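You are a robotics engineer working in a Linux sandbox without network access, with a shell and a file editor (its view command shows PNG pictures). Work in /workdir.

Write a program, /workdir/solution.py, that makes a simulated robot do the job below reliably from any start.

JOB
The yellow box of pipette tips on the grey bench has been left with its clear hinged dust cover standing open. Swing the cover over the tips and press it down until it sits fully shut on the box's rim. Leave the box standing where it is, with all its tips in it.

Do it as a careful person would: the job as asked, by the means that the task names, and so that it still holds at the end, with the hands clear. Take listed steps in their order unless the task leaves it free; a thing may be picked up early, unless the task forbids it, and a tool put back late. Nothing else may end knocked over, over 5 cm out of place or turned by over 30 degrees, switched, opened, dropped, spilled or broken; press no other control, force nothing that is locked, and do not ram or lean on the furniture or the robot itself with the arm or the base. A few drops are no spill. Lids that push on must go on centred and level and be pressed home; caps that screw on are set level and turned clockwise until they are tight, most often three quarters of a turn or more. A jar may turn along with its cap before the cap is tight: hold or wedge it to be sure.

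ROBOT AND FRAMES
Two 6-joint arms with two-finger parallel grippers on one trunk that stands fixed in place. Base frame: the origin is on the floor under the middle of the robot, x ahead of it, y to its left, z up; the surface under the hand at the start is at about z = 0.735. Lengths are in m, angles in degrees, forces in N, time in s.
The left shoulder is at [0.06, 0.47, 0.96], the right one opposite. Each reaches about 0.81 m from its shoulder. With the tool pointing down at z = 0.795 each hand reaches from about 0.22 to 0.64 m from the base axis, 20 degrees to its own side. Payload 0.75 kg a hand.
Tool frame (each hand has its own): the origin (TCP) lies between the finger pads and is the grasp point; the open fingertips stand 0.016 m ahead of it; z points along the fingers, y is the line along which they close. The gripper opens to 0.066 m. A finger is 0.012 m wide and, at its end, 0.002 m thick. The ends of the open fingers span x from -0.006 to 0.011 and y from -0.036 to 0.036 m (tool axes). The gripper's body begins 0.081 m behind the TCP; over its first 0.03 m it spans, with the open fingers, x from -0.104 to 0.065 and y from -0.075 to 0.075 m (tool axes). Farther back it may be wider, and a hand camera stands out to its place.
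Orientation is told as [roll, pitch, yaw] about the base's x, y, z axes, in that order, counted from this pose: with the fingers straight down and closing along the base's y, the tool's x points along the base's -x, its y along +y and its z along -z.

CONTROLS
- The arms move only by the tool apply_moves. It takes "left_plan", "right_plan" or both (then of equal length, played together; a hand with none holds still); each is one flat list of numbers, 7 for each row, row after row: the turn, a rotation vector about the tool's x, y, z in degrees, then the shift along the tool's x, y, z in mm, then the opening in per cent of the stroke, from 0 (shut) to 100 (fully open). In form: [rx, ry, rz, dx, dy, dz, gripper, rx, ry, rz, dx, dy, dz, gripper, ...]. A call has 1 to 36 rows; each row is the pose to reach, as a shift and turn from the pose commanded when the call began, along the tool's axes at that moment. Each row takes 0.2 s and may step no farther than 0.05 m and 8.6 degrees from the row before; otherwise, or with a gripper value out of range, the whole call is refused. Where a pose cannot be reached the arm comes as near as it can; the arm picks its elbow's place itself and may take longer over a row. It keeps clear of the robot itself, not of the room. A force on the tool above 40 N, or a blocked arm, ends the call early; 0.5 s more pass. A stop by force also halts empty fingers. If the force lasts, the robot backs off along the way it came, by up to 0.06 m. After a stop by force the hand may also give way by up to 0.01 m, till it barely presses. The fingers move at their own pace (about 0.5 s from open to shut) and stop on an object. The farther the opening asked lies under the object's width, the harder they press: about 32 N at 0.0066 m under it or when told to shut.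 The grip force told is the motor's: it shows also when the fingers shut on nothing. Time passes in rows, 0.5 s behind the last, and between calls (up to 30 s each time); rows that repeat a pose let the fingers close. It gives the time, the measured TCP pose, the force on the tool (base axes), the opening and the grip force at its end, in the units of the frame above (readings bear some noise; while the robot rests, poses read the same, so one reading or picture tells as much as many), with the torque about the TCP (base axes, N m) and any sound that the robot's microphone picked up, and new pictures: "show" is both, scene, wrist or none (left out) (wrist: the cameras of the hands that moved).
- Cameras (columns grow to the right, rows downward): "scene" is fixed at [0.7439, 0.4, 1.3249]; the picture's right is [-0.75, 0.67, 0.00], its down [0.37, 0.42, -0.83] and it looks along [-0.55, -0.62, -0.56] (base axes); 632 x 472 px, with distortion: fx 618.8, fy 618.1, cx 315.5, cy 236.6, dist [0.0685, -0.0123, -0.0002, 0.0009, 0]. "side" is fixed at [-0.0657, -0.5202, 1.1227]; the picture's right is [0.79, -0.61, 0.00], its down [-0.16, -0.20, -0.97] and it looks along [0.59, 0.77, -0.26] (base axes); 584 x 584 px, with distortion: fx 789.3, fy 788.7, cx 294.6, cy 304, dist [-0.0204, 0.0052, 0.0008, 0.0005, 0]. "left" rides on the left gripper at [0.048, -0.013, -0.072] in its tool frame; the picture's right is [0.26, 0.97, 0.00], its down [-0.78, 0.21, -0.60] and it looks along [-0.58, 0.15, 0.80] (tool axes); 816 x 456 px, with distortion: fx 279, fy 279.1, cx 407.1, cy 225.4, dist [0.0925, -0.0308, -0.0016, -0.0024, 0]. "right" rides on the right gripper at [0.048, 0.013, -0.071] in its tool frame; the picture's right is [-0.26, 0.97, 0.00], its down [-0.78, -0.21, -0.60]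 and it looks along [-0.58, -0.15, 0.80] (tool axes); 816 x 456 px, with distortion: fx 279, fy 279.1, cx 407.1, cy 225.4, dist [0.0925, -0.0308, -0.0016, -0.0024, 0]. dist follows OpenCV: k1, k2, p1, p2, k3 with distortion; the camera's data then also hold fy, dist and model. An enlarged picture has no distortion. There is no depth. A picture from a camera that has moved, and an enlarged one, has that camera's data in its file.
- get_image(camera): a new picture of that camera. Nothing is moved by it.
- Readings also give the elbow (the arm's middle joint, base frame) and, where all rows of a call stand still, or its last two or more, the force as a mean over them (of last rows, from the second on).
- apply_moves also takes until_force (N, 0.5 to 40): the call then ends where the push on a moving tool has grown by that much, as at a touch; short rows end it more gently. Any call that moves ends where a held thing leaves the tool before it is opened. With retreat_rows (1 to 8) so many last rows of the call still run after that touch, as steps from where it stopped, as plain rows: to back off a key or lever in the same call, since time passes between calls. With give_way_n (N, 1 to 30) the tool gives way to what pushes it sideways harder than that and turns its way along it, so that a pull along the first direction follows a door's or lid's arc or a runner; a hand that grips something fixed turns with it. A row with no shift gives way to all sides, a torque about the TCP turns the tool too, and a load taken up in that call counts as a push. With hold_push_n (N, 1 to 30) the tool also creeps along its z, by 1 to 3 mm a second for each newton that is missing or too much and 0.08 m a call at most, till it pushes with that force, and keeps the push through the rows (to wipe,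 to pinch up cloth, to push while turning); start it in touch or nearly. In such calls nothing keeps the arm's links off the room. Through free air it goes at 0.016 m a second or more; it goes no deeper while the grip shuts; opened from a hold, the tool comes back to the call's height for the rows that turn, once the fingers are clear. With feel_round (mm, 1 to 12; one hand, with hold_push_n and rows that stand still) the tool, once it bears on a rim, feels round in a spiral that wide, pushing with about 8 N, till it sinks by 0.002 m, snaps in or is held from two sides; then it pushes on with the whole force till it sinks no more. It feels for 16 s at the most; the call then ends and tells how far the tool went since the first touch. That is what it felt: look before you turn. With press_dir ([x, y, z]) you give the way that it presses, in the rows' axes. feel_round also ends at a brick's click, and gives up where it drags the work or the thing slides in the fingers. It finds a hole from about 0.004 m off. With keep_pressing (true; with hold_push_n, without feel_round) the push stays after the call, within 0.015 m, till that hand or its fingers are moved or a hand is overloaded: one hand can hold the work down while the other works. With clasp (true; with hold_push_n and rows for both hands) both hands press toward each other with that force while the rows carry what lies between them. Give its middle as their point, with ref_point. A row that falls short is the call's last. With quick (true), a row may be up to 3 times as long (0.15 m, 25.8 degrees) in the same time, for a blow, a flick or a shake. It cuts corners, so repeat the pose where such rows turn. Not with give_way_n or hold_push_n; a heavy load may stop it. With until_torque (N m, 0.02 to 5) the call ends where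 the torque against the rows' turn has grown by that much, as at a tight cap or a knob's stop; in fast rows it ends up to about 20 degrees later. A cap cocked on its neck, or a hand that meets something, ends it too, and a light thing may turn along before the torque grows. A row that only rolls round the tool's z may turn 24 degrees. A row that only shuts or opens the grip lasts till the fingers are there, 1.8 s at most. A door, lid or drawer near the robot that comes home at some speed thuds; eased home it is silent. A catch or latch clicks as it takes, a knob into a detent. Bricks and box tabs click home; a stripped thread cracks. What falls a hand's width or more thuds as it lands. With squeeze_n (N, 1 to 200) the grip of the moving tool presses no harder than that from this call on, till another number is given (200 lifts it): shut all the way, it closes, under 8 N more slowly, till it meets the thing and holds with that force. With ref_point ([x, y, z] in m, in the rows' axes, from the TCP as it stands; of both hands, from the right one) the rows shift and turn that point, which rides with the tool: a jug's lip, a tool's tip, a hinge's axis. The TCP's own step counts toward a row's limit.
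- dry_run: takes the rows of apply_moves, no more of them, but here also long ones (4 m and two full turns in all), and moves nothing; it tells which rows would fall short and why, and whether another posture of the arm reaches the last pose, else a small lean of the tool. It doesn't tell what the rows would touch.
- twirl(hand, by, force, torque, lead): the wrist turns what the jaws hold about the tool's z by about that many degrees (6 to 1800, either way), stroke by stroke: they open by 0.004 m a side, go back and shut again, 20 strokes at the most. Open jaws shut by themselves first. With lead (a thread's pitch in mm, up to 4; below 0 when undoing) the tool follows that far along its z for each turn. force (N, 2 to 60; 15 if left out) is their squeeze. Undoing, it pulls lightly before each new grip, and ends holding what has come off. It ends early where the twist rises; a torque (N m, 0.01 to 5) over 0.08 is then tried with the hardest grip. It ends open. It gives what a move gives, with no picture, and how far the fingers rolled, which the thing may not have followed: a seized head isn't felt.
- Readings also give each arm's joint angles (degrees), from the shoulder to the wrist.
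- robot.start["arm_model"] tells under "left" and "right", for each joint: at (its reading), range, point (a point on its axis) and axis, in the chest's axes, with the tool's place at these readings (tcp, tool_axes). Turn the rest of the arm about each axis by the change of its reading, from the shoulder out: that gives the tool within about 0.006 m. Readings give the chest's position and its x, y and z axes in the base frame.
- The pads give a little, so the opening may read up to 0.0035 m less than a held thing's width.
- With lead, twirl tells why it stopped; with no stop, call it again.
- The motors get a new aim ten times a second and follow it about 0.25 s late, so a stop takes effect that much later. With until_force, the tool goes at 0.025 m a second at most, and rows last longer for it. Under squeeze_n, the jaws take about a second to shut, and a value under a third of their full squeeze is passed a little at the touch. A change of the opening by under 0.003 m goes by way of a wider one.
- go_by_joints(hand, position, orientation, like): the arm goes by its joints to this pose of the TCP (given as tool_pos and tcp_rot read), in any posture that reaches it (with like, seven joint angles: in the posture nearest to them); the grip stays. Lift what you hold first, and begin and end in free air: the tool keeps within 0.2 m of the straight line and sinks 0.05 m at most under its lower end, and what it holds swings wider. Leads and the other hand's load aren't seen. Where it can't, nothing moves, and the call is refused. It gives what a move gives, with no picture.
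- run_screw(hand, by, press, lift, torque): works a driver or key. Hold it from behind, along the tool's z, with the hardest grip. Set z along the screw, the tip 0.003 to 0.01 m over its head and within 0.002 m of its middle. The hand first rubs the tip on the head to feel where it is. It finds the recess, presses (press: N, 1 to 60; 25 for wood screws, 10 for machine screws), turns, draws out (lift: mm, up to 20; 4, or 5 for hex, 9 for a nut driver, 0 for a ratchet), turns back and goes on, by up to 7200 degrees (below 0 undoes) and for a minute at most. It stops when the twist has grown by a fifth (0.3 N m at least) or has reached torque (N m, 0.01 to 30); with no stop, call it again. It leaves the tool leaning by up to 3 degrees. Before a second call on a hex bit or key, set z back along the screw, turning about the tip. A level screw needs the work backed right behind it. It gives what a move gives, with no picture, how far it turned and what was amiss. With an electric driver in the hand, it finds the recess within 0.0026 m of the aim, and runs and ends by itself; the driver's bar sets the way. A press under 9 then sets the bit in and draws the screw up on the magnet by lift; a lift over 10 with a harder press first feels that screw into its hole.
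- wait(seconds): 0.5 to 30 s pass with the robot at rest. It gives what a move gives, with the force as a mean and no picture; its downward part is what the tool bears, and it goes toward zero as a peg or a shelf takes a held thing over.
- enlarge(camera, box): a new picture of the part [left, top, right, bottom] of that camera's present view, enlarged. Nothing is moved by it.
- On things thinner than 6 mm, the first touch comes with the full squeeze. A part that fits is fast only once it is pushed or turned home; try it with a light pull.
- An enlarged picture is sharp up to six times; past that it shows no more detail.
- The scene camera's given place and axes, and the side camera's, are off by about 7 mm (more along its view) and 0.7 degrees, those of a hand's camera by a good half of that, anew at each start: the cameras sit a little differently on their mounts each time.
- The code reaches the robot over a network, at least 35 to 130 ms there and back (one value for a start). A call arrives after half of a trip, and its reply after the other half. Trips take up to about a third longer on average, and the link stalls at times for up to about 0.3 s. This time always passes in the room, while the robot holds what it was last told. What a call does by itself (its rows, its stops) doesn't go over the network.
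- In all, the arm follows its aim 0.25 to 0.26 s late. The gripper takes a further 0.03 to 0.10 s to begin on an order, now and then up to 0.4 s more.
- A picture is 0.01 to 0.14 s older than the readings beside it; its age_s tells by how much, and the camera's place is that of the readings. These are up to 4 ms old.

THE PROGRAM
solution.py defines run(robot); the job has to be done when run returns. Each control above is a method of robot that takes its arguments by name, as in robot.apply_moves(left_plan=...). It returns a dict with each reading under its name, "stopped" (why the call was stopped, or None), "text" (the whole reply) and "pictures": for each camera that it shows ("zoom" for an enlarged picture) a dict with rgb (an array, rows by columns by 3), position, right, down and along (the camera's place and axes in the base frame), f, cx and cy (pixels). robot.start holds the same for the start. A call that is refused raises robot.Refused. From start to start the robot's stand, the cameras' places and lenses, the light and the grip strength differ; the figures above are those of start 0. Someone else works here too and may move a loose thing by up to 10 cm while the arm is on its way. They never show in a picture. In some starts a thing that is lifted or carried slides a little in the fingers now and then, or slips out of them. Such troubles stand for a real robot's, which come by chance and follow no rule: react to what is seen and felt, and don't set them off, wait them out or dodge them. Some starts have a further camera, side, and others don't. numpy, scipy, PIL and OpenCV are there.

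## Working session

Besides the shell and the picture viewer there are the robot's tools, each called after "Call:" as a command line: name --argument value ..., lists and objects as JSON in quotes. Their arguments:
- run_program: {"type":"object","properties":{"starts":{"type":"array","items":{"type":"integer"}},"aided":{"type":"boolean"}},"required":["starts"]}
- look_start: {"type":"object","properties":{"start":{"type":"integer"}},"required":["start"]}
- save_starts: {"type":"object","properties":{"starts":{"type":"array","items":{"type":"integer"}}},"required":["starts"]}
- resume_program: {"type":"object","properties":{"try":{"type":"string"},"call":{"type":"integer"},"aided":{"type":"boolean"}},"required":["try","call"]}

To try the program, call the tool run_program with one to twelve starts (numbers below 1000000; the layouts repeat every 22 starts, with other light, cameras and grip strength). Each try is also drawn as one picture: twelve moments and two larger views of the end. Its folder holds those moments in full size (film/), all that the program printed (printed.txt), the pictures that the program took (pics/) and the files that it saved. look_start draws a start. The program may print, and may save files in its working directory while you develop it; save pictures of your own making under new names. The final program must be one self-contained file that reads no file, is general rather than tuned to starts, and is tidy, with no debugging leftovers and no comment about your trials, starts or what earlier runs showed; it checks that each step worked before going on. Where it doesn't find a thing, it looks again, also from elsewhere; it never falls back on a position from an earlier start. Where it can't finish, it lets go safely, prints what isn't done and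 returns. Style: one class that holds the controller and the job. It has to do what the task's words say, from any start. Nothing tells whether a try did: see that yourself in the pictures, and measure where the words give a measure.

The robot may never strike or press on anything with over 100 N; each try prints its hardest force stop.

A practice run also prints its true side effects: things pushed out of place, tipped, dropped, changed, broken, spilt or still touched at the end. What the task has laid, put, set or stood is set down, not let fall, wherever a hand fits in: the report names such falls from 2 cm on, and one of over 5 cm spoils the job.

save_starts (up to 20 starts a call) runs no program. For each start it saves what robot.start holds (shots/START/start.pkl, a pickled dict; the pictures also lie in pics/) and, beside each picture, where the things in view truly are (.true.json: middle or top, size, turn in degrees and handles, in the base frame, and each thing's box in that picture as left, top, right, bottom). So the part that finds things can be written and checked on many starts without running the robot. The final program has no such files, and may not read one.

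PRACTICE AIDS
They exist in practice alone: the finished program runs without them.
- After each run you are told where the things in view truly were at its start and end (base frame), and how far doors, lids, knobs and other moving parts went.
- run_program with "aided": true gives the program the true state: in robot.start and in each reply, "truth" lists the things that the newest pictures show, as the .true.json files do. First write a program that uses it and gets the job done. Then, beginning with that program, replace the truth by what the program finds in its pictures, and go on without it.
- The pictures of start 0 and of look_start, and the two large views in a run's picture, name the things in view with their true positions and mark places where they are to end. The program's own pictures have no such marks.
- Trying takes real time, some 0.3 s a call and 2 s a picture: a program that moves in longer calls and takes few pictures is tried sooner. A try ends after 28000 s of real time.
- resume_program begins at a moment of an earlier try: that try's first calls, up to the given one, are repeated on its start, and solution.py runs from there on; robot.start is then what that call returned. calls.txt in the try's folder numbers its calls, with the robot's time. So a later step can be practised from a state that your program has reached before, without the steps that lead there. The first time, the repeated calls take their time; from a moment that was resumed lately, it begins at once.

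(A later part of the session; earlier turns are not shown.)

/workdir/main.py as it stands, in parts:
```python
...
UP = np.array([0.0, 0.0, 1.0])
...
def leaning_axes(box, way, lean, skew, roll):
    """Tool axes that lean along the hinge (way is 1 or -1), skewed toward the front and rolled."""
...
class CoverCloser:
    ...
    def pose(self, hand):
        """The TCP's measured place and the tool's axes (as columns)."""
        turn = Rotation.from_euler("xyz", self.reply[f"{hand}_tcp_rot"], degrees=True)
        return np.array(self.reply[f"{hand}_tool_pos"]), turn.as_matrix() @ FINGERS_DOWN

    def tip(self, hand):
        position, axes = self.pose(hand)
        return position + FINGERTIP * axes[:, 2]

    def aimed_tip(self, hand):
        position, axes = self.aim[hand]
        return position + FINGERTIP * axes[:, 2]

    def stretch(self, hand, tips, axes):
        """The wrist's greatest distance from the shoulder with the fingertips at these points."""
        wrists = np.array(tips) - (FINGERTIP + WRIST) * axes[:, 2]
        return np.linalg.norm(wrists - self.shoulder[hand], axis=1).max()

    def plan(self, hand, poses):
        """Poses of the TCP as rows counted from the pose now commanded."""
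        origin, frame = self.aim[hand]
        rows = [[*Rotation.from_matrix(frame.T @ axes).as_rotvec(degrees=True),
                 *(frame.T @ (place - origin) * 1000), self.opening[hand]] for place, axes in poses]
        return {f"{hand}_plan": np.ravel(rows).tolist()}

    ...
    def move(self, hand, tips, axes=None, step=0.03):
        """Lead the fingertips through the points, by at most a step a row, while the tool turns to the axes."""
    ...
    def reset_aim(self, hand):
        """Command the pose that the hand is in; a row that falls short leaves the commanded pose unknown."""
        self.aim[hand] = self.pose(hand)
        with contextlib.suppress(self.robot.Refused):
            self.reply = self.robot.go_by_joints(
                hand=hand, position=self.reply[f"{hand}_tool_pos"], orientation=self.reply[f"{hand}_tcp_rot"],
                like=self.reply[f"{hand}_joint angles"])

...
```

```bash
cd /workdir && wc main.py && sed -n 1,420p main.py
```

```text
  635  3454 29706 main.py
"""Shut the hinged dust cover of the yellow pipette tip box.

One hand posts its camera in front of the box and watches. The other swings the cover over with its shut fingers
and presses it down onto the rim. The box's place and the cover's angle come from fitting a model of both to the
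pictures, anew before and after each stroke.

A box is (x, y, heading of its front in radians). Points on it are (along the hinge, to the front, up), counted from
the hinge's middle. Lengths are in metres, other angles in degrees.
"""
import contextlib
import itertools
from collections import namedtuple

import cv2
import numpy as np
from scipy.ndimage import map_coordinates
from scipy.optimize import least_squares
from scipy.spatial.transform import Rotation

UP = np.array([0.0, 0.0, 1.0])
BENCH_Z = 0.735

# The box
BOX_LENGTH, BOX_WIDTH, BOX_HEIGHT = 0.122, 0.086, 0.046
RIM_Z = BENCH_Z + BOX_HEIGHT
COVER_HEIGHT = 0.0185
HINGE_OFFSET = 0.044
CORNER = 0.003
WIDEST_OPEN = 125.0
ANGLES = np.arange(0.0, WIDEST_OPEN + 1, 1.5)

# The robot
HANDS = {"left": 1, "right": -1}
FINGERS_DOWN = np.diag([-1.0, 1.0, -1.0])
FINGERTIP = 0.016                   # ahead of the TCP
WRIST = 0.2                         # behind the TCP
REACH = 0.565                       # of the wrist from the shoulder, with the elbow still bent
LAG_RISING, LAG_SINKING = 0.013, 0.008
MOST_ROWS, ROW_TURN = 36, 8.0

# Looking
FIXED_TILT_ERROR, HAND_TILT_ERROR = 0.7, 4.0
FAIR_OVERLAP, GOOD_OVERLAP = 0.75, 0.85
LOOKOUTS = ((0.30, 0.28, 1.03), (0.38, 0.14, 1.03), (0.33, 0.50, 1.03))     # left hand; mirrored for the right
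POST_BEARINGS = (25, 45, 5, 65, -20, 85, 105)                               # from the box's front
POST_DISTANCE, POST_ELEVATION = 0.27, 35.0
POST_SQUINT = 14.0                  # puts the box beyond the fingertips in the picture

# The job
CLEAR_Z = RIM_Z + 0.15              # fingertips pass over the open cover
PRESS_BELOW = 60.0
SHUT_BELOW = 1.0
MOST_ROUNDS, MOST_PRESSES = 10, 4

Sighting = namedtuple("Sighting", "box angle score")
Fit = namedtuple("Fit", "box angle view overlap cost")
Patch = namedtuple("Patch", "border grid filled")


class Setback(Exception):
    """A step did not go as planned."""


# ---------------------------------------------------------------- geometry

def unit(v):
    return v / np.linalg.norm(v)


def cos_sin(angle):
    return np.cos(np.radians(angle)), np.sin(np.radians(angle))


def apart(a, b):
    """The distance between two places, seen from above."""
    return np.linalg.norm(a[:2] - b[:2])


def overhead(point):
    return np.array([point[0], point[1], max(point[2], CLEAR_Z)])


def block(bottom, top, bevel):
    """Corners of a round-edged block with the box's footprint; bevel is that of its bottom and top."""
    corners = []
    for z, inset in ((bottom, bevel[0]), (bottom + bevel[0], 0), (top - bevel[1], 0), (top, bevel[1])):
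        a, b = BOX_LENGTH / 2 - inset, BOX_WIDTH / 2 - inset
        corners += [(sa * (a - da), HINGE_OFFSET + sb * (b - db), z)
                    for sa in (-1, 1) for sb in (-1, 1) for da, db in ((CORNER, 0), (0, CORNER))]
    return np.unique(corners, axis=0)


BODY = block(-BOX_HEIGHT, 0.0, (0.001, 0.001))
COVER = block(0.001, COVER_HEIGHT, (0.0, 0.001))


def box_frame(box):
    """The hinge's middle and the box's axes (as rows) in the base frame."""
    front = np.array([np.cos(box[2]), np.sin(box[2]), 0.0])
    hinge = np.array([box[0], box[1], RIM_Z]) - HINGE_OFFSET * front
    return hinge, np.array([np.cross(front, UP), front, UP])


def placed(points, box, angle=0.0):
    """Points of the box, or of its cover standing open by the angle, in the base frame."""
    c, s = cos_sin(angle)
    hinge, axes = box_frame(box)
    return hinge + np.asarray(points) @ np.array([[1, 0, 0], [0, c, s], [0, -s, c]]) @ axes


def leaning_axes(box, way, lean, skew, roll):
    """Tool axes that lean along the hinge (way is 1 or -1), skewed toward the front and rolled."""
    along, front, _ = box_frame(box)[1]
    (cos_lean, sin_lean), (cos_skew, sin_skew) = cos_sin(lean), cos_sin(skew)
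    z = sin_lean * (cos_skew * way * along + sin_skew * front) - cos_lean * UP
    y = unit(np.cross(UP, z))
    return np.c_[np.cross(y, z), y, z] @ Rotation.from_euler("z", way * roll, degrees=True).as_matrix()


# ---------------------------------------------------------------- vision

def camera_axes(picture):
    return np.array([picture["right"], picture["down"], picture["along"]])


def project(picture, points):
    local = (np.asarray(points) - picture["position"]) @ camera_axes(picture).T
    return picture["f"] * local[..., :2] / local[..., 2:] + [picture["cx"], picture["cy"]]


def ground_point(picture, pixel, z):
    """Where the ray through a pixel comes down to the height z, or None."""
    flat = (np.asarray(pixel, float) - [picture["cx"], picture["cy"]]) / picture["f"]
    if picture.get("dist") is not None:
        flat = cv2.undistortPoints(flat.reshape(1, 1, 2), np.eye(3), np.asarray(picture["dist"], float)).ravel()
    ray = unit(np.r_[flat, 1.0] @ camera_axes(picture))
    if ray[2] > -0.1:
        return None
    return picture["position"] + ray * (z - picture["position"][2]) / ray[2]


def pixels_per_metre(picture, point):
    return picture["f"] / max((point - picture["position"]) @ picture["along"], 0.03)


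def nudged(picture, rise, tilt_x, tilt_y):
    """The picture with its camera's place corrected."""
    turn = Rotation.from_rotvec([tilt_x, tilt_y, 0], degrees=True).as_matrix()
    right, down, along = camera_axes(picture) @ turn.T
    return dict(picture, position=picture["position"] + rise * UP, right=right, down=down, along=along)


def outline(picture, points):
    """The convex outline of points in the picture."""
    pixels = project(picture, points)
    return pixels[cv2.convexHull(pixels.astype(np.float32), returnPoints=False).ravel()]


def outside_by(polygon, pixels):
    """How far pixels lie outside a convex polygon (below 0 inside)."""
    edges = np.roll(polygon, -1, axis=0) - polygon
    normals = edges[:, ::-1] * [1, -1] / (np.linalg.norm(edges, axis=1, keepdims=True) + 1e-9)
    return (pixels @ normals.T - (normals * polygon).sum(axis=1)).max(axis=1)


def bare_outside_by(picture, box, angle, pixels):
    """How far pixels lie outside the box's body, and outside the part of it that the cover leaves bare."""
    body = outside_by(outline(picture, placed(BODY, box)), pixels)
    hinge, axes = box_frame(box)
    if angle > 90 and (picture["position"] - hinge) @ axes[1] > 0:
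        return np.array([body, body])
    return np.array([body, np.maximum(body, -outside_by(outline(picture, placed(COVER, box, angle)), pixels))])


def bare_yellow(rgb):
    """Mask of the yellow plastic in plain view; seen through the cover it is paler and is left out."""
    hsv = cv2.cvtColor(cv2.GaussianBlur(rgb.astype(np.float32) / 255, (0, 0), 1.0), cv2.COLOR_RGB2HSV)
    hue, saturation, value = cv2.split(hsv)
    yellow = (hue > 34) & (hue < 64) & (value > 0.12)
    vivid = saturation[yellow & (saturation > 0.6) & (value > 0.25)]
    if vivid.size < 50:
        return np.zeros(hue.shape, np.uint8)
    mask = (yellow & (saturation > 0.76 * np.percentile(vivid, 70))).astype(np.uint8)
    return cv2.morphologyEx(mask, cv2.MORPH_CLOSE, np.ones((3, 3), np.uint8))


def yellow_spots(picture):
    """Places in front of the robot where a yellow patch of about the box's size shows, largest first."""
    count, _, stats, middles = cv2.connectedComponentsWithStats(bare_yellow(picture["rgb"]))
    spots = []
    for i in range(1, count):
        point = ground_point(picture, middles[i], BENCH_Z + 0.7 * BOX_HEIGHT)
        if point is None or point[0] < 0.15 or np.hypot(*point[:2]) > 0.9:
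            continue
        area = stats[i, cv2.CC_STAT_AREA] / pixels_per_metre(picture, point) ** 2
        if 0.001 < area < 0.03:
            spots.append((area, point))
    return [point for _, point in sorted(spots, key=lambda spot: -spot[0])]


def yellow_patch(picture, spot):
    """The bare yellow round a spot: pixels on its border, a grid of pixels, and which of those it fills."""
    scale = pixels_per_metre(picture, spot)
    mask = bare_yellow(picture["rgb"])
    near = cv2.circle(np.zeros_like(mask), tuple(int(v) for v in project(picture, spot)), int(0.115 * scale), 1, -1)
    # Glare pales the tray but not its holes, so gaps as wide as those between the holes are closed.
    gap = max(3, int(0.012 * scale) | 1)
    mask = cv2.morphologyEx(mask & near, cv2.MORPH_CLOSE, cv2.getStructuringElement(cv2.MORPH_ELLIPSE, (gap, gap)))
    contours = [c for c in cv2.findContours(mask, cv2.RETR_EXTERNAL, cv2.CHAIN_APPROX_NONE)[0]
                if cv2.contourArea(c) > 1e-4 * scale ** 2]
    if not contours:
        return None
    border = np.vstack(contours)[:, 0].astype(float)
    border = border[((border > 1) & (border < np.array(mask.shape[::-1]) - 2)).all(axis=1)]
    mask = cv2.drawContours(np.zeros_like(mask), contours, -1, 1, -1)
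    stride = max(2, int(0.003 * scale))
    grid = np.argwhere(near[::stride, ::stride])[:, ::-1] * stride
    filled = mask[grid[:, 1], grid[:, 0]] > 0
    if len(border) < 60 or not filled.any():
        return None
    return Patch(border[np.linspace(0, len(border) - 1, 200).astype(int)], grid, filled)


def overlap(picture, box, angle, patch):
    """How well the yellow seen agrees with what the box would show, from 0 to 1."""
    body, bare = bare_outside_by(picture, box, angle, patch.grid) < 0
    shows_through = (patch.filled & body & ~bare).sum()
    return (bare & patch.filled).sum() / max((bare | patch.filled).sum() - 0.6 * shows_through, 1)


def first_guesses(picture, spot, patch, headings):
    """Boxes and cover angles whose bare yellow would be centred on the patch, the likeliest first."""
    target = ground_point(picture, patch.grid[patch.filled].mean(axis=0), spot[2])
    guesses = []
    for heading, angle in itertools.product(headings, (2.0, 20.0, 110.0)):
        box = np.array([spot[0], spot[1], heading])
        bare = bare_outside_by(picture, box, angle, patch.grid)[1] < 0
        middle = ground_point(picture, patch.grid[bare].mean(axis=0), spot[2]) if bare.any() else None
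        if middle is not None and target is not None:
            box[:2] += (target - middle)[:2]
            guesses.append((box, angle))
    return sorted(guesses, key=lambda guess: -overlap(picture, *guess, patch))


def fit_box(picture, spot, patch, tilt_error, headings):
    """Fit the box, its cover and the camera's errors to the patch, starting from these headings."""
    scale = pixels_per_metre(picture, spot)
    sizes = np.array([0.01, 0.01, 0.1, 10.0, 0.007, tilt_error, tilt_error])
    limits = np.outer([-np.inf, np.inf], np.ones(7))
    limits[:, 3] = np.array([-4.0, WIDEST_OPEN]) / sizes[3]

    def misfit(p, softness):
        # Tips, print and fingers only hide yellow, so a border inside the outline counts for less than one outside.
        x = p * sizes
        body, bare = (bare_outside_by(nudged(picture, *x[4:]), x[:3], x[3], patch.border) + 0.5) / scale
        beyond = np.maximum(body, 0) / softness
        return np.r_[np.tanh(bare / softness), 2 * beyond / (1 + beyond) ** 0.6, 1.5 * p[4:]]

    fits = []
    for box, angle in first_guesses(picture, spot, patch, headings)[:6]:
        p = np.r_[box, angle, 0, 0, 0] / sizes
        for softness in (0.005, 0.0012):
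            result = least_squares(misfit, p, args=(softness,), bounds=limits, max_nfev=25, ftol=1e-3)
            p = result.x
        x = p * sizes
        view = nudged(picture, *x[4:])
        fits.append(Fit(x[:3], x[3], view, overlap(view, x[:3], x[3], patch), result.cost))
    return min(fits, key=lambda fit: fit.cost + 300 * (1 - fit.overlap), default=None)


def edge_support(grey, corners, body, scale):
    """How clearly the picture shows an edge along an outline, where that lies off the box's body."""
    along = np.linspace(0.08, 0.92, 14)[:, None]
    across = np.arange(-3, 3.1, 0.5)[:, None, None] * 0.001 * scale
    support = 0.0
    for a, b in zip(corners, np.roll(corners, -1, axis=0)):
        length = np.linalg.norm(b - a) / scale
        if length < 0.008:
            continue
        pixels = a + along * (b - a)
        pixels = pixels[(outside_by(body, pixels) > 0.004 * scale)
                        & ((pixels > 0) & (pixels < grey.shape[::-1])).all(axis=1)]
        if len(pixels) < 4:
            continue
        strip = pixels + across * unit((b - a)[::-1] * [1, -1])
        strip = map_coordinates(grey, [strip[..., 1], strip[..., 0]], order=1, mode="nearest")
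        step = np.abs(np.median(strip[3:] - strip[:-3], axis=1))
        step = (step * np.hanning(len(step) + 4)[2:-2]).max()
        support += length * len(pixels) / len(along) / 0.3 * (np.tanh(step / 0.05) - 0.3)
    return support


def find_cover(fit, patch, expected):
    """Choose the hinge's side and the cover's angle that best explain the picture, favouring the expected box."""
    view = fit.view
    scale = pixels_per_metre(view, box_frame(fit.box)[0])
    grey = cv2.GaussianBlur(view["rgb"].astype(np.float32).mean(axis=2), (0, 0), max(1.0, 0.0005 * scale))
    grey = np.log(grey + 20)
    body = outline(view, placed(BODY, fit.box))
    choices = []
    for box, angle in itertools.product((fit.box, fit.box + [0, 0, np.pi]), ANGLES):
        score = edge_support(grey, outline(view, placed(COVER, box, angle)), body, scale)
        score += 3 * overlap(view, box, angle, patch)
        if expected is not None:
            score += 0.25 * np.cos(box[2] - expected[2])
        choices.append(Sighting(box, angle, score))
    return max(choices, key=lambda choice: choice.score)


def measure(picture, spot, tilt_error, expected, least_overlap):
    """The box at a spot of the picture and its cover's angle, or None."""
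    patch = yellow_patch(picture, spot)
    if patch is None:
        return None
    fit = None if expected is None else fit_box(picture, spot, patch, tilt_error, [expected[2]])
    if fit is None or fit.overlap < GOOD_OVERLAP:
        fit = fit_box(picture, spot, patch, tilt_error, np.radians(np.arange(0, 360, 15)))
    if fit is None or fit.overlap < least_overlap:
        return None
    seen = find_cover(fit, patch, expected)
    if seen.angle < 10:
        # Nearly shut, the yellow left bare under the cover's lip is a finer measure than the cover's own edges.
        fit = fit_box(picture, spot, patch, tilt_error, [seen.box[2]])
        if fit and fit.overlap >= least_overlap:
            return Sighting(fit.box, fit.angle, seen.score)
    return seen


# ---------------------------------------------------------------- controller and job

class CoverCloser:
    def __init__(self, robot):
        self.robot = robot
        self.reply = start = robot.start
        self.aim = {hand: self.pose(hand) for hand in HANDS}
        self.opening = {hand: 100 for hand in HANDS}
        self.fixed_cameras = [camera for camera in start["pictures"] if camera not in HANDS]
        self.shoulder, self.mount = {}, {}
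        for hand, (position, axes) in self.aim.items():
            picture = start["pictures"][hand]
            self.shoulder[hand] = np.add(start["chest position"], start["arm_model"][hand]["point"][1])
            self.mount[hand] = axes.T @ (picture["position"] - position), axes.T @ camera_axes(picture).T
        self.box = self.angle = None
        self.worker = self.watcher = self.way = None
        self.posted_for = self.correction = None
        self.swings = self.presses = 0

    # ---- moving

    def pose(self, hand):
        """The TCP's measured place and the tool's axes (as columns)."""
        turn = Rotation.from_euler("xyz", self.reply[f"{hand}_tcp_rot"], degrees=True)
        return np.array(self.reply[f"{hand}_tool_pos"]), turn.as_matrix() @ FINGERS_DOWN

    def tip(self, hand):
        position, axes = self.pose(hand)
        return position + FINGERTIP * axes[:, 2]

    def aimed_tip(self, hand):
        position, axes = self.aim[hand]
        return position + FINGERTIP * axes[:, 2]

    def stretch(self, hand, tips, axes):
        """The wrist's greatest distance from the shoulder with the fingertips at these points."""
        wrists = np.array(tips) - (FINGERTIP + WRIST) * axes[:, 2]
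        return np.linalg.norm(wrists - self.shoulder[hand], axis=1).max()

    def plan(self, hand, poses):
        """Poses of the TCP as rows counted from the pose now commanded."""
        origin, frame = self.aim[hand]
        rows = [[*Rotation.from_matrix(frame.T @ axes).as_rotvec(degrees=True),
                 *(frame.T @ (place - origin) * 1000), self.opening[hand]] for place, axes in poses]
        return {f"{hand}_plan": np.ravel(rows).tolist()}

    def within_reach(self, hand, routes):
        """The routes (fingertip points, axes) that the arm can follow, in order; those that stretch it come last."""
        for tips, axes in sorted(routes, key=lambda route: max(self.stretch(hand, *route), REACH)):
            reply = self.robot.dry_run(**self.plan(hand, [(tip - FINGERTIP * axes[:, 2], axes) for tip in tips]))
            if f"{hand} hand would fall short" not in reply:
                yield tips, axes

    def move(self, hand, tips, axes=None, step=0.03):
        """Lead the fingertips through the points, by at most a step a row, while the tool turns to the axes."""
        start, start_axes = self.aim[hand]
        axes = start_axes if axes is None else axes
        turn = Rotation.from_matrix(start_axes.T @ axes).as_rotvec(degrees=True)
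        places = [start]
        for tip in tips:
            goal = tip - FINGERTIP * axes[:, 2]
            count = max(np.linalg.norm(goal - places[-1]) / step, np.linalg.norm(turn) / ROW_TURN / len(tips), 1)
            places += list(np.linspace(places[-1], goal, int(np.ceil(count)) + 1)[1:])
        turns = Rotation.from_rotvec(np.linspace(0 * turn, turn, len(places)), degrees=True).as_matrix()
        poses = list(zip(places, start_axes @ turns))[1:]
        for first in range(0, len(poses), MOST_ROWS):
            self.play(hand, poses[first:first + MOST_ROWS])

    def play(self, hand, poses):
        self.reply = self.robot.apply_moves(**self.plan(hand, poses))
        self.aim[hand] = poses[-1]
        if self.reply["stopped"]:
            self.aim[hand] = self.pose(hand)
            raise Setback(f"the {hand} hand was stopped: {self.reply['stopped']}")

    def travel(self, hand, tips, axes=None):
        """Move through free air; tell whether the hand got there."""
        self.move(hand, tips, axes)
        miss = self.tip(hand) - tips[-1]
        if np.linalg.norm(miss[:2]) > 0.012 or not -0.035 < miss[2] < 0.018:
            _, axes = self.aim[hand]
            self.reset_aim(hand)
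            self.move(hand, tips[-1:], axes)
        return np.linalg.norm(self.tip(hand) - tips[-1]) < 0.045

    def reset_aim(self, hand):
        """Command the pose that the hand is in; a row that falls short leaves the commanded pose unknown."""
        self.aim[hand] = self.pose(hand)
        with contextlib.suppress(self.robot.Refused):
            self.reply = self.robot.go_by_joints(
                hand=hand, position=self.reply[f"{hand}_tool_pos"], orientation=self.reply[f"{hand}_tcp_rot"],
                like=self.reply[f"{hand}_joint angles"])
```

```bash
cd /workdir && sed -n 420,640p main.py
```

```text
                like=self.reply[f"{hand}_joint angles"])

    def lift(self, hand):
        """Take the hand straight up, clear of the box."""
        if self.aimed_tip(hand)[2] < CLEAR_Z - 0.005:
            self.travel(hand, [overhead(self.aimed_tip(hand))])

    def ease_off(self, hand):
        """End a press. The wrist follows sooner than the shoulder, so the arm partly turns as a whole to drag less."""
        arm = self.aimed_tip(hand) - self.shoulder[hand]
        turn = Rotation.from_rotvec(2.2 * unit(np.cross(arm, UP)), degrees=True).as_matrix()
        self.move(hand, [self.shoulder[hand] + turn @ arm + 0.02 * UP], turn @ self.aim[hand][1], step=0.005)

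    def send_to_lookout(self, hand, lookout):
        self.lift(hand)
        self.opening[hand] = 100
        self.travel(hand, [np.multiply(lookout, [1, HANDS[hand], 1])], FINGERS_DOWN)

    # ---- looking

    def sight(self, camera, least_overlap=FAIR_OVERLAP):
        """The box and its cover as a camera sees them now, or None."""
        picture = self.robot.get_image(camera=camera)["pictures"][camera]
        size = np.array(picture["rgb"].shape[1::-1])
        tilt_error = HAND_TILT_ERROR if camera in HANDS else FIXED_TILT_ERROR
        for spot in yellow_spots(picture)[:3]:
            middle = project(picture, spot + 0.025 * UP)
            half = 0.135 * pixels_per_metre(picture, spot)
            frame = np.clip([middle - half, middle + half], 0, size).astype(int)
            if (frame[1] - frame[0]).min() < 20:
                continue
            zoom = self.robot.enlarge(camera=camera, box=frame.ravel().tolist())["pictures"]["zoom"]
            seen = measure(zoom, spot, tilt_error, self.box, least_overlap)
            if seen:
                return seen
        return None

    def find_box(self):
        """Find the box with whichever camera shows it, moving the hands to other lookouts if none does."""
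        self.posted_for = None
        for lookout in (None, *LOOKOUTS):
            if lookout:
                for hand in HANDS:
                    self.send_to_lookout(hand, lookout)
            for cameras in (self.fixed_cameras, HANDS):
                sightings = [seen for seen in map(self.sight, cameras) if seen]
                if sightings:
                    self.box, self.angle, _ = max(sightings, key=lambda seen: seen.score)
                    return
        raise Setback("no camera shows the box")

    def assign_hands(self):
        """The hand that gets behind the cover with the least stretch works; the other watches."""
        behind = [overhead(placed([0, 0.065, 0.066], self.box, 110))]
        self.worker, self.way = min(
            itertools.product(HANDS, (1, -1)),
            key=lambda choice: self.stretch(choice[0], behind, leaning_axes(self.box, choice[1], 46, 30, 0)))
        self.watcher = "left" if self.worker == "right" else "right"

    def post_route(self, bearing):
        """The route that aims the watcher's camera at the box from a bearing, its fingers above the camera."""
        along, front, _ = box_frame(self.box)[1]
        cos_bearing, sin_bearing = cos_sin(bearing)
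        cos_up, sin_up = cos_sin(POST_ELEVATION)
        gaze = -(cos_up * (cos_bearing * front + sin_bearing * self.way * along) + sin_up * UP)
        right = unit(np.cross(UP, gaze))
        optical = Rotation.from_rotvec(-POST_SQUINT * right, degrees=True).apply(gaze)
        camera_place, camera_frame = self.mount[self.watcher]
        axes = np.c_[right, np.cross(optical, right), optical] @ camera_frame.T
        camera = np.r_[self.box[:2], RIM_Z] - POST_DISTANCE * gaze
        tip = camera + axes @ ([0, 0, FINGERTIP] - camera_place)
        return [overhead(tip), tip], axes

    def post_watcher(self, attempt):
        """Bring the watcher's camera in front of the box, from another bearing at each attempt."""
        for hand in HANDS:
            self.lift(hand)
        self.assign_hands()
        routes = [self.post_route(bearing) for bearing in POST_BEARINGS]
        preferred_tips, _ = routes[0]
        if apart(self.tip(self.worker), preferred_tips[-1]) < 0.2:
            self.send_to_lookout(self.worker, LOOKOUTS[0])
        routes = list(itertools.islice(self.within_reach(self.watcher, routes), attempt + 1))
        if not routes:
            raise Setback("no hand can bring its camera in front of the box")
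        self.opening[self.watcher] = 100
        self.travel(self.watcher, *routes[-1])
        self.posted_for, self.correction = self.box, None

    def cross_check(self, seen):
        """The shift that averages the watcher's sighting with those of the fixed cameras that bear it out."""
        gaps = [(other.box - seen.box) * [1, 1, 0] for other in map(self.sight, self.fixed_cameras)
                if other and apart(other.box, seen.box) < 0.035]
        return sum(gaps, np.zeros(3)) / (len(gaps) + 1.5)

    def look(self):
        """Bring the box's place and the cover's angle up to date; find the box and post the watcher as needed."""
        misses = 0
        for _ in range(7):
            if self.box is None:
                self.find_box()
            if self.posted_for is None:
                self.post_watcher(attempt=max(misses - 1, 0))
            seen = self.sight(self.watcher, GOOD_OVERLAP if misses < 4 else FAIR_OVERLAP)
            if seen is None:
                misses += 1
                self.find_box()
            elif apart(seen.box, self.posted_for) > 0.045 or np.cos(seen.box[2] - self.posted_for[2]) < 0.9:
                self.box, self.posted_for = seen.box, None
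            else:
                if self.correction is None:
                    self.correction = self.cross_check(seen)
                self.box, self.angle = seen.box + self.correction, seen.angle
                return
        raise Setback("the hand's camera gets no clear view of the box")

    def confirm_unmoved(self):
        seen = self.sight(self.watcher)
        if seen is None or apart(seen.box + self.correction, self.box) > 0.012:
            raise Setback("the box is no longer where it was seen")

    # ---- the job

    def approach(self, tips, lean, skew, roll):
        """Bring the worker's shut fingers over the first point, leaning more if it needs that to reach them all."""
        hover = overhead(tips[0])
        routes = [([hover, *tips], leaning_axes(self.box, self.way, lean + more, skew - less, roll))
                  for less in (0, 10, 20) for more in (0, 6, 12, 18, 24)]
        _, axes = next(self.within_reach(self.worker, routes), (None, None))
        self.opening[self.worker] = 0
        if axes is None or not self.travel(self.worker, [hover], axes):
            raise Setback("the hand does not reach the cover")
        self.confirm_unmoved()

    def swing(self):
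        """Go down behind the cover and carry it over, the fingers' slanted back against its top edge."""
        def point(angle, out, off, lag):
            return placed([0.012 * self.way, out, off], self.box, angle) + lag * UP

        last = max(35 - 12 * self.swings, 10)
        behind = point(self.angle, 0.065, 0.066, -0.012)
        arc = [point(self.angle, 0.067, 0.04, LAG_RISING)]
        arc += [point(angle, np.interp(angle, [40, 70], [0.065, 0.07]), 0.026,
                      np.interp(angle, [42, 70], [-LAG_SINKING, LAG_RISING]))
                for angle in np.linspace(self.angle, last, 9)]
        away = point(last + 10, 0.065, 0.07, LAG_RISING)

        self.approach([behind, *arc], lean=46, skew=30, roll=0)
        if not self.travel(self.worker, [behind]):
            raise Setback("the hand does not get down behind the cover")
        self.confirm_unmoved()
        self.swings += 1
        self.move(self.worker, arc, step=0.007)
        self.travel(self.worker, [away, overhead(away)])

    def press(self):
        """Follow the cover down with the fingertips, then press straight down till it gives no more."""
        def point(angle, out, off):
            return placed([0, out, off], self.box, angle) - LAG_SINKING * UP

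        out = 0.061 if self.presses % 2 == 0 else 0.05
        first = max(self.angle, 20)
        arc = [point(first, out, 0.05)] + [point(angle, out, 0.026) for angle in np.linspace(first, 20, 4)]
        arc.append(arc[-1] + 0.008 * box_frame(self.box)[1][1])

        self.approach(arc, lean=40, skew=20, roll=90)
        self.move(self.worker, arc, step=0.008)
        pushes = 3 + self.presses
        self.presses += 1
        heights = [self.tip(self.worker)[2]]
        while len(heights) <= pushes or heights[-1 - pushes] - heights[-1] > 0.0035:
            if heights[-1] < RIM_Z - 0.003:
                raise Setback("the fingers missed the cover")
            self.move(self.worker, [self.aimed_tip(self.worker) - 0.004 * UP], step=0.001)
            heights.append(self.tip(self.worker)[2])
        self.ease_off(self.worker)
        self.lift(self.worker)

    def shut_cover(self):
        """Look and act in turns till the pressed cover is seen shut. Returns what is amiss, or None."""
        amiss, pressed = "it was not reached", False
        for _ in range(MOST_ROUNDS):
            try:
                self.look()
                if pressed and self.angle < SHUT_BELOW:
                    return None
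                amiss = f"it was last seen open by {self.angle:.0f} degrees"
                if self.presses == MOST_PRESSES:
                    break
                if self.angle > PRESS_BELOW:
                    self.swing()
                else:
                    self.press()
                    pressed = True
            except Setback as setback:
                amiss = str(setback)
                print(f"Setback: {amiss}.")
                if self.worker:
                    self.lift(self.worker)
        return amiss

    def run(self):
        try:
            amiss = self.shut_cover()
        except (Setback, self.robot.Refused) as trouble:
            amiss = str(trouble)
        for hand in HANDS:
            try:
                self.lift(hand)
            except (Setback, self.robot.Refused) as trouble:
                print(f"The {hand} hand could not be lifted clear: {trouble}.")
        print(f"Not done: the cover is not known to be shut; {amiss}." if amiss else "The cover is pressed shut.")


def run(robot):
    CoverCloser(robot).run()
```

```bash
cd /workdir && ls runs; cat logtail.py; for d in runs/015_start19 runs/015_start27; do echo $d; grep -v sight $d/log.txt | cut -c1-150; done
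```

```text
003_start0
004_start0
005_start1
006_start0
007_start1
008_start1
008_start11
008_start14
008_start2
008_start20
008_start3
008_start4
008_start5
008_start6
008_start7
008_start8
008_start9
009_start0
010_start100
010_start101
010_start102
010_start103
010_start104
010_start105
011_start110
011_start113
011_start121
011_start130
012_start10
012_start12
012_start13
012_start15
012_start16
012_start17
013_start21
013_start22
013_start23
013_start25
014_start18
014_start19
014_start24
014_start31
015_start19
015_start26
015_start27


import pickle
class Logged(CoverCloser):
    def __init__(s, robot):
        super().__init__(robot); s.lines=[]; s.brief=[]
    def play(s, hand, poses):
        try: super().play(hand, poses)
        finally:
            l=s.reply
            s.lines.append(f"{l['time_s']} {hand[0]} aim {np.round(s.aimed_tip(hand),3)} err {np.round((s.tip(hand)-s.aimed_tip(hand))*1000)} F {l[hand+'_ft_force']} q {np.round(l[hand+'_joint angles'])} {l['stopped']} {[x for x in l['text'].split(chr(10)) if 'heard' in x]}")
    def sight(s, camera, *a):
        r=super().sight(camera, *a)
        s.lines.append(f"  sight {camera} "+(f"{np.round(r.box[:2],3)} {np.degrees(r.box[2]):.0f} angle {r.angle:.1f} score {r.score:.2f}" if r else 'None'))
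        if r is None: s.brief.append(camera+':None')
        return r
    def reset_aim(s,h):
        t=s.reply['time_s']; super().reset_aim(h); s.brief.append(f"RESET {h} {s.reply['time_s']-t:.1f}s {np.round((s.tip(h)-s.aimed_tip(h))*1000)}"); s.lines.append(s.brief[-1]+s.reply['text'][:60])
    def look(s):
        super().look(); s.brief.append(f"look {np.round(s.box[:2],3)} {s.angle:.1f}"); s.lines.append(s.brief[-1])
    def post_watcher(s, attempt):
        s.brief.append(f'post{attempt}'); super().post_watcher(attempt)
def run(robot):
    c=Logged(robot)
    try: c.run()
    finally:
        print(' | '.join(c.brief)); open('log.txt','w').write('\n'.join(c.lines))
runs/015_start19
7.8 l aim [0.411 0.17  0.888] err [ 1. -2.  8.] F [0.9, -0.7, 6.6] q [ 32.  11.   0. 113.  36.  35. -80.] None []
look [0.463 0.051] 124.5
15.1 r aim [ 0.572 -0.03   0.931] err [-0.  2.  3.] F [-23.4, -11.5, -0.6] q [ 30.  45.   0.  56.  50.  50. -71.] None []
18.8 r aim [0.445 0.064 0.931] err [ 18. -13. -18.] F [9.6, 8.6, -8.8] q [52. 34.  0. 86. 52.  3. 26.] None []
RESET right 1.1s [ 0. -1. -3.]time_s: 19.9
left_tool_pos: [0.4084, 0.1769, 0.9059]
left_tc
20.7 r aim [0.445 0.064 0.931] err [ 17. -13. -22.] F [2.1, -1.3, 2.6] q [52. 34.  0. 86. 46.  3. 33.] None []
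22.9 r aim [0.445 0.064 0.801] err [ 28. -19. -11.] F [-10.7, -12.2, 14.1] q [ 50.  48.   0.  86. 163.  14. -86.] None []
26.1 r aim [0.488 0.059 0.8  ] err [0. 0. 0.] F [-0.1, 0.7, 2.4] q [ 50.  51.   0.  83. 166.  18. -88.] stopped in row 12 (right hand): the force on t
27.8 r aim [0.488 0.059 0.931] err [ -4.  -4. -29.] F [2.5, -0.3, -5.7] q [ 50.  38.   0.  84. 118.   5. -40.] None []
look [0.477 0.066] 124.5
32.4 r aim [ 0.59  -0.01   0.931] err [-3.  1.  0.] F [-23.3, -13.4, 0.5] q [ 32.  47.   0.  58.  57.  39. -73.] None []
35.0 r aim [ 0.59  -0.01   0.785] err [-5. -0.  1.] F [-18.2, -11.7, 9.4] q [ 32.  61.   0.  60.  77.  34. -98.] None []
43.7 r aim [0.489 0.072 0.832] err [ 2. -0.  8.] F [2.8, 1.1, 4.7] q [ 45.  50.   0.  72.  84.  22. -98.] None []
45.3 r aim [0.522 0.046 0.931] err [ -5.  -2. -32.] F [-3.2, -0.9, -8.0] q [ 41.  44.   0.  68.  59.  30. -73.] None []
look [0.476 0.068] 45.0
49.6 r aim [0.504 0.045 0.931] err [ -2.  -4. -15.] F [-11.3, -11.0, -4.7] q [43. 43.  0. 61. 31. 40. 44.] None []
55.6 r aim [0.466 0.076 0.818] err [ 2. -1.  7.] F [4.8, 1.8, 5.3] q [48. 49.  0. 68. 42. 25. 34.] None []
57.2 r aim [0.466 0.076 0.814] err [ 1. -2.  3.] F [-5.1, -5.7, 5.0] q [48. 50.  0. 68. 42. 24. 34.] None []
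58.9 r aim [0.466 0.076 0.81 ] err [ 1. -1.  5.] F [-2.9, -3.2, 6.1] q [48. 50.  0. 68. 43. 24. 34.] None []
60.5 r aim [0.466 0.076 0.806] err [ 1. -2.  4.] F [-0.8, -2.4, 5.3] q [48. 51.  0. 68. 44. 24. 33.] None []
62.1 r aim [0.466 0.076 0.802] err [ 1. -1.  4.] F [-2.0, -3.2, 5.5] q [48. 51.  0. 68. 44. 24. 32.] None []
63.7 r aim [0.466 0.076 0.798] err [ 0. -2.  3.] F [-4.2, -4.4, 4.9] q [48. 52.  0. 68. 45. 23. 31.] None []
65.3 r aim [0.466 0.076 0.794] err [ 1. -1.  6.] F [-3.0, -3.4, 6.2] q [48. 52.  0. 68. 46. 23. 30.] None []
66.9 r aim [0.466 0.076 0.79 ] err [ 1. -1.  7.] F [-11.2, -13.0, 9.4] q [48. 52.  0. 68. 46. 23. 30.] None ['heard: thud']
68.5 r aim [0.466 0.076 0.786] err [ 2.  0. 11.] F [-4.3, -5.2, 8.7] q [48. 52.  0. 68. 48. 22. 29.] None []
70.2 r aim [0.466 0.076 0.782] err [ 2.  1. 14.] F [-11.8, -14.0, 12.1] q [48. 53.  0. 68. 48. 22. 28.] None []
72.8 r aim [0.47  0.081 0.829] err [ -3.  -5. -27.] F [8.5, 10.0, -9.6] q [48. 52.  0. 68. 45. 23. 32.] None []
74.2 r aim [0.47  0.081 0.931] err [ -2.  -4. -31.] F [-3.0, -2.7, -9.6] q [48. 43.  0. 63. 30. 34. 49.] None []
look [0.478 0.068] -1.0
76.8 l aim [0.411 0.17  0.931] err [-3.  1. -9.] F [0.5, -1.1, -9.7] q [ 32.   8.   0. 110.  31.  41. -74.] None []
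runs/015_start27
7.0 l aim [0.417 0.161 0.887] err [ 1. -2.  8.] F [2.1, -2.5, 6.3] q [ 33.  12.   0. 111.  35.  34. -78.] None []
look [0.458 0.056] 108.0
13.5 r aim [ 0.559 -0.021  0.931] err [-3. -1.  4.] F [-17.6, -10.4, -0.5] q [ 32.  43.   0.  61.  50.  47. -71.] None []
16.3 r aim [ 0.559 -0.021  0.81 ] err [-1.  2.  7.] F [-4.2, -4.3, 5.2] q [ 32.  54.   0.  64.  63.  40. -89.] None []
23.8 r aim [0.47  0.061 0.832] err [ 2.  2. 10.] F [3.1, 2.0, 5.2] q [ 44.  47.   0.  72.  65.  29. -84.] None []
25.4 r aim [0.501 0.033 0.931] err [ -2.  -0. -25.] F [0.4, 0.7, -8.6] q [ 40.  42.   0.  67.  50.  39. -68.] None []
look [0.457 0.056] 36.0
29.9 r aim [0.475 0.039 0.931] err [ -0.  -2. -10.] F [-6.8, -8.2, -5.2] q [46. 39.  0. 64. 21. 42. 58.] None []
30.8 r aim [0.45  0.064 0.931] err [-1. -3. -9.] F [-1.1, -1.1, -1.3] q [50. 39.  0. 64. 17. 41. 64.] None []
36.4 r aim [0.448 0.064 0.818] err [-23.  24.   6.] F [-5.9, -9.5, 4.0] q [54. 47.  0. 69. 20. 26. 62.] None []
38.0 r aim [0.448 0.064 0.814] err [-24.  25.   7.] F [-5.2, -8.1, 5.0] q [54. 48.  0. 69. 20. 25. 62.] None []
39.6 r aim [0.448 0.064 0.81 ] err [-23.  26.   7.] F [0.8, 1.0, 5.0] q [54. 48.  0. 69. 20. 25. 61.] None []
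41.1 r aim [0.448 0.064 0.806] err [-23.  25.   7.] F [-3.2, -5.0, 4.8] q [54. 48.  0. 69. 21. 24. 61.] None []
42.8 r aim [0.448 0.064 0.802] err [-24.  26.   7.] F [-1.0, -3.4, 5.2] q [54. 49.  0. 69. 21. 24. 61.] None []
44.3 r aim [0.448 0.064 0.798] err [-23.  26.  10.] F [-5.5, -7.1, 7.5] q [54. 49.  0. 69. 22. 24. 60.] None []
45.9 r aim [0.448 0.064 0.794] err [-23.  27.  14.] F [-6.2, -8.8, 8.9] q [54. 49.  0. 69. 22. 23. 60.] None []
47.5 r aim [0.448 0.064 0.79 ] err [-21.  29.  18.] F [-4.8, -7.8, 10.9] q [54. 49.  0. 69. 22. 22. 59.] None []
50.0 r aim [0.452 0.069 0.836] err [-28.  21. -23.] F [7.4, 9.4, -8.5] q [54. 49.  0. 68. 20. 25. 61.] None []
51.4 r aim [0.452 0.069 0.931] err [-27.  22. -25.] F [-0.5, -0.8, -7.2] q [54. 41.  0. 63. 14. 37. 69.] None []
RESET right 0.8s [ 0. -1. -5.]time_s: 52.2
left_tool_pos: [0.4143, 0.1696, 0.9033]
left_tc
53.2 r aim [0.452 0.069 0.931] err [ -2.  -1. -35.] F [15.8, 19.1, -4.3] q [51. 42.  0. 64. 18. 38. 63.] None []
look [0.457 0.056] 0.3
55.8 l aim [0.417 0.161 0.931] err [ -3.   2. -14.] F [-0.9, 0.5, -10.4] q [ 32.  10.   0. 108.  30.  41. -71.] None []
```

```bash
cd /workdir && cp main.py solution.py && cat >> solution.py <<'EOF'


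def run(robot):
    c = CoverCloser(robot)
    h = "right"
    def err(tag):
        p, a = c.pose(h)
        rot = Rotation.from_matrix(a @ c.aim[h][1].T).as_rotvec(degrees=True)
        print(tag, np.round((c.tip(h) - c.aimed_tip(h)) * 1000, 1), np.round(rot, 1), np.round(c.reply[h + "_joint angles"], 1))
    def cycle(p, tag, axes=None):
        c.move(h, [p + 0.08 * UP], axes); c.move(h, [p]); err(tag + " down")
        c.move(h, [p + 0.08 * UP]); err(tag + " up  ")
    p = np.array([0.45, -0.1, 0.92])
    ax = leaning_axes(np.array([0.43, 0.08, np.radians(135)]), -1, 46, 30, 0)
    ax2 = leaning_axes(np.array([0.43, 0.08, np.radians(135)]), 1, 46, 30, 0)
    ax = min((ax, ax2), key=lambda a: c.stretch(h, [p], a))
    cycle(p, "plain", ax)
    c.reset_aim(h); err("reset after up"); print(c.reply["text"][:900])
    cycle(p, "after1")
    c.move(h, [p]); err("down")
    c.reset_aim(h); err("reset after down")
    cycle(p, "after2")
    print(robot.dry_run(**c.plan(h, [c.aim[h]])))
    c.reset_aim(h); err("reset after up")
    c.reset_aim(h); err("reset again")
    cycle(p, "after3")
EOF
```

```text
(no output)
```

Call:
run_program --starts '[0]' --aided true

```text
start 0: the program ran to its end; ended at 19 s after 18 calls; force stops 0; side effects: none; picture: runs/016_start0/film.png
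truly, at the start (base frame, m): yellow tip box lid middle [0.507, -0.069, 0.819], turned to 110.5 degrees (shut 0.0, open 125.0); medium pipette tip middle [0.412, -0.043, 0.767], turned -135.0 degrees; medium pipette tip middle [0.418, -0.049, 0.767], turned -135.0 degrees; medium pipette tip middle [0.405, -0.037, 0.767], turned -135.0 degrees; medium pipette tip middle [0.424, -0.056, 0.767], turned -135.0 degrees; medium pipette tip middle [0.399, -0.03, 0.767], turned -135.0 degrees; medium pipette tip middle [0.431, -0.062, 0.767], turned -135.0 degrees; medium pipette tip middle [0.437, -0.069, 0.767], turned -135.0 degrees; medium pipette tip middle [0.443, -0.075, 0.767], turned -135.0 degrees; pipette tip box middle [0.456, -0.018, 0.758], turned -135.0 degrees
truly, at the end (base frame, m): yellow tip box lid middle [0.507, -0.069, 0.819], turned to 110.5 degrees (shut 0.0, open 125.0); medium pipette tip middle [0.443, -0.075, 0.767], turned -135.0 degrees; medium pipette tip middle [0.437, -0.069, 0.767], turned -135.0 degrees; medium pipette tip middle [0.431, -0.062, 0.767], turned -135.0 degrees; medium pipette tip middle [0.424, -0.056, 0.767], turned -135.0 degrees; medium pipette tip middle [0.418, -0.049, 0.767], turned -135.0 degrees; medium pipette tip middle [0.412, -0.043, 0.767], turned -135.0 degrees; medium pipette tip middle [0.405, -0.037, 0.767], turned -135.0 degrees; medium pipette tip middle [0.399, -0.03, 0.767], turned -135.0 degrees; pipette tip box middle [0.456, -0.018, 0.758], turned -135.0 degrees; plate lid middle [0.682, 0.032, 0.752], turned -139.0 degrees; cracked plate middle [0.682, 0.032, 0.745], turned -139.0 degrees
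truly, parts that move: yellow tip box lid turns from 0 (shut) to 125 (open) degrees: 110.5 at the start, 110.5 to 110.5 on the way, 110.5 at the end
.4  0.4  0.3] [ 32.1  20.2   0.   99.7  52.2  38.6 -78.8]
after2 up   [ -2.2  -2.3 -28. ] [-1.6  2.4 -0.1] [ 32.1  16.3   0.   93.1  42.   47.1 -64.7]
{'stopped': None, 'text': 'every row is in reach', 'every row is in reach': '', 'truth': [{'name': 'yellow tip box lid', 'centre': [0.507, -0.069, 0.819], 'handles': [[0.511, -0.073, 0.867]], 'moves': 'turns', 'axis': [0.71, 0.71, 0.0], 'pivot': [0.487, -0.049, 0.781], 'now': 110.5, 'shut_open': [0.0, 125.0]}, {'name': 'medium pipette tip', 'centre': [0.443, -0.075, 0.767], 'size': [0.008, 0.008, 0.05], 'yaw': -135.0, 'tilt': 0, 'foot_top_z': [0.742, 0.792]}, {'name': 'medium pipette tip', 'centre': [0.437, -0.069, 0.767], 'size': [0.008, 0.008, 0.05], 'yaw': -135.0, 'tilt': 0, 'foot_top_z': [0.742, 0.792]}, {'name': 'medium pipette tip', 'centre': [0.431, -0.062, 0.767], 'size': [0.008, 0.008, 0.05], 'yaw': -135.0, 'tilt': 0, 'foot_top_z': [0.742, 0.792]}, {'name': 'medium pipette tip', 'centre': [0.424, -0.056, 0.767], 'size': [0.008, 0.008, 0.05], 'yaw': -135.0, 'tilt': 0, 'foot_top_z': [0.742, 0.792]}, {'name': 'medium pipette tip', 'centre': [0.418, -0.049, 0.767], 'size': [0.008, 0.008, 0.05], 'yaw': -135.0, 'tilt': 0, 'foot_top_z': [0.742, 0.792]}, {'name': 'medium pipette tip', 'centre': [0.412, -0.043, 0.767], 'size': [0.008, 0.008, 0.05], 'yaw': -135.0, 'tilt': 0, 'foot_top_z': [0.742, 0.792]}, {'name': 'medium pipette tip', 'centre': [0.405, -0.037, 0.767], 'size': [0.008, 0.008, 0.05], 'yaw': -135.0, 'tilt': 0, 'foot_top_z': [0.742, 0.792]}, {'name': 'medium pipette tip', 'centre': [0.399, -0.03, 0.767], 'size': [0.008, 0.008, 0.05], 'yaw': -135.0, 'tilt': 0, 'foot_top_z':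 [0.742, 0.792]}, {'name': 'pipette tip box', 'centre': [0.456, -0.018, 0.758], 'size': [0.122, 0.086, 0.046], 'yaw': -135.0, 'tilt': 0, 'foot_top_z': [0.735, 0.781]}, {'name': 'plate lid', 'centre': [0.682, 0.032, 0.752], 'size': [0.085, 0.128, 0.009], 'yaw': -139.0, 'tilt': 0, 'foot_top_z': [0.747, 0.757]}, {'name': 'cracked plate', 'centre': [0.682, 0.032, 0.745], 'size': [0.086, 0.128, 0.02], 'yaw': -139.0, 'tilt': 0, 'foot_top_z': [0.735, 0.754]}], 'pictures': {}}
reset after up [-0.3 -0.2 -2.4] [-0.2  0.2  0.1] [ 32.1  16.5   0.   93.1  41.8  47.3 -64.7]
reset again [-0.3 -0.5 -3.5] [-0.3  0.3  0. ] [ 32.1  16.8   0.   93.2  41.7  47.3 -64.7]
after3 down [-0.2 -0.2 -2.8] [-0.5  0.4  0.1] [ 32.2  21.3   0.   96.3  46.8  41.8 -72. ]
after3 up   [ -3.5  -2.7 -29. ] [-1.6  2.3 -0.2] [ 32.2  17.4   0.   90.6  39.   50.5 -60.4]
```

```bash
cd /workdir && cut -c1-250 runs/016_start0/printed.txt | grep -v truth
```

```text
plain down [-0.1  1.9  7.8] [ 0.4 -0.4  0.4] [ 32.3  18.8   0.  100.9  55.9  36.6 -82.9]
plain up   [ -1.    0.5 -14.5] [-0.7  1.6  0.1] [ 32.2  14.6   0.   94.2  44.1  44.9 -67.1]
reset after up [-0.4 -0.4 -2.1] [-0.4  0.1  0.1] [ 32.2  14.8   0.   94.2  43.8  45.1 -67. ]
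time_s: 6.0
left_tool_pos: [0.3231, 0.147, 1.0124]
left_tcp_rot: [0.7, 0.4, -0.1]
left_ft_force: [-3.3, 4.3, -2.2]
left_torque: [-0.27, -0.08, -0.01]
left_finger_gap: 0.0662
left_grasp_force: 0.1
left_joint angles: [50.9, 12.0, 0.0, 83.5, -0.1, 85.3, 50.8]
left_elbow: [0.134, 0.373, 1.2407]
right_tool_pos: [0.4459, -0.1108, 0.9948]
right_tcp_rot: [1.9, -44.5, 73.8]
right_ft_force: [1.2, 0.7, 4.8]
right_torque: [0.11, -0.01, -0.09]
right_finger_gap: 0.0658
right_grasp_force: 0.1
right_joint angles: [32.2, 14.8, 0.0, 94.2, 43.8, 45.1, -67.0]
right_elbow: [0.1745, -0.3952, 1.2369]
chest position: [-0.0001, -0.0002, 0.96]
chest axes: [[1.0, 0.0, 0.0], [0.0, 1.0, 0.0], [0.0, 0.0, 1.0]]
after1 down [-0.6  0.7 -1.5] [-0.6  0.2  0.3] [ 32.2  20.1   0.   99.6  52.5  38.2 -78.9]
after1 up   [ -3.9  -2.  -25.3] [-1.7  2.3 -0. ] [ 32.2  15.7   0.   93.7  42.4  46.5 -65. ]
down [-0.7  0.7 -0.8] [-0.6  0.2  0.3] [ 32.2  20.    0.   99.6  52.4  38.2 -78.7]
reset after down [-0.  -0.3 -3.1] [-0.2  0.2  0. ] [ 32.3  20.3   0.   99.6  52.4  38.1 -78.8]
after2 down [-2.1 -1.3 -3.6] [-0.4  0.4  0.3] [ 32.1  20.2   0.   99.7  52.2  38.6 -78.8]
after2 up   [ -2.2  -2.3 -28. ] [-1.6  2.4 -0.1] [ 32.1  16.3   0.   93.1  42.   47.1 -64.7]
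reset after up [-0.3 -0.2 -2.4] [-0.2  0.2  0.1] [ 32.1  16.5   0.   93.1  41.8  47.3 -64.7]
reset again [-0.3 -0.5 -3.5] [-0.3  0.3  0. ] [ 32.1  16.8   0.   93.2  41.7  47.3 -64.7]
after3 down [-0.2 -0.2 -2.8] [-0.5  0.4  0.1] [ 32.2  21.3   0.   96.3  46.8  41.8 -72. ]
after3 up   [ -3.5  -2.7 -29. ] [-1.6  2.3 -0.2] [ 32.2  17.4   0.   90.6  39.   50.5 -60.4]
```

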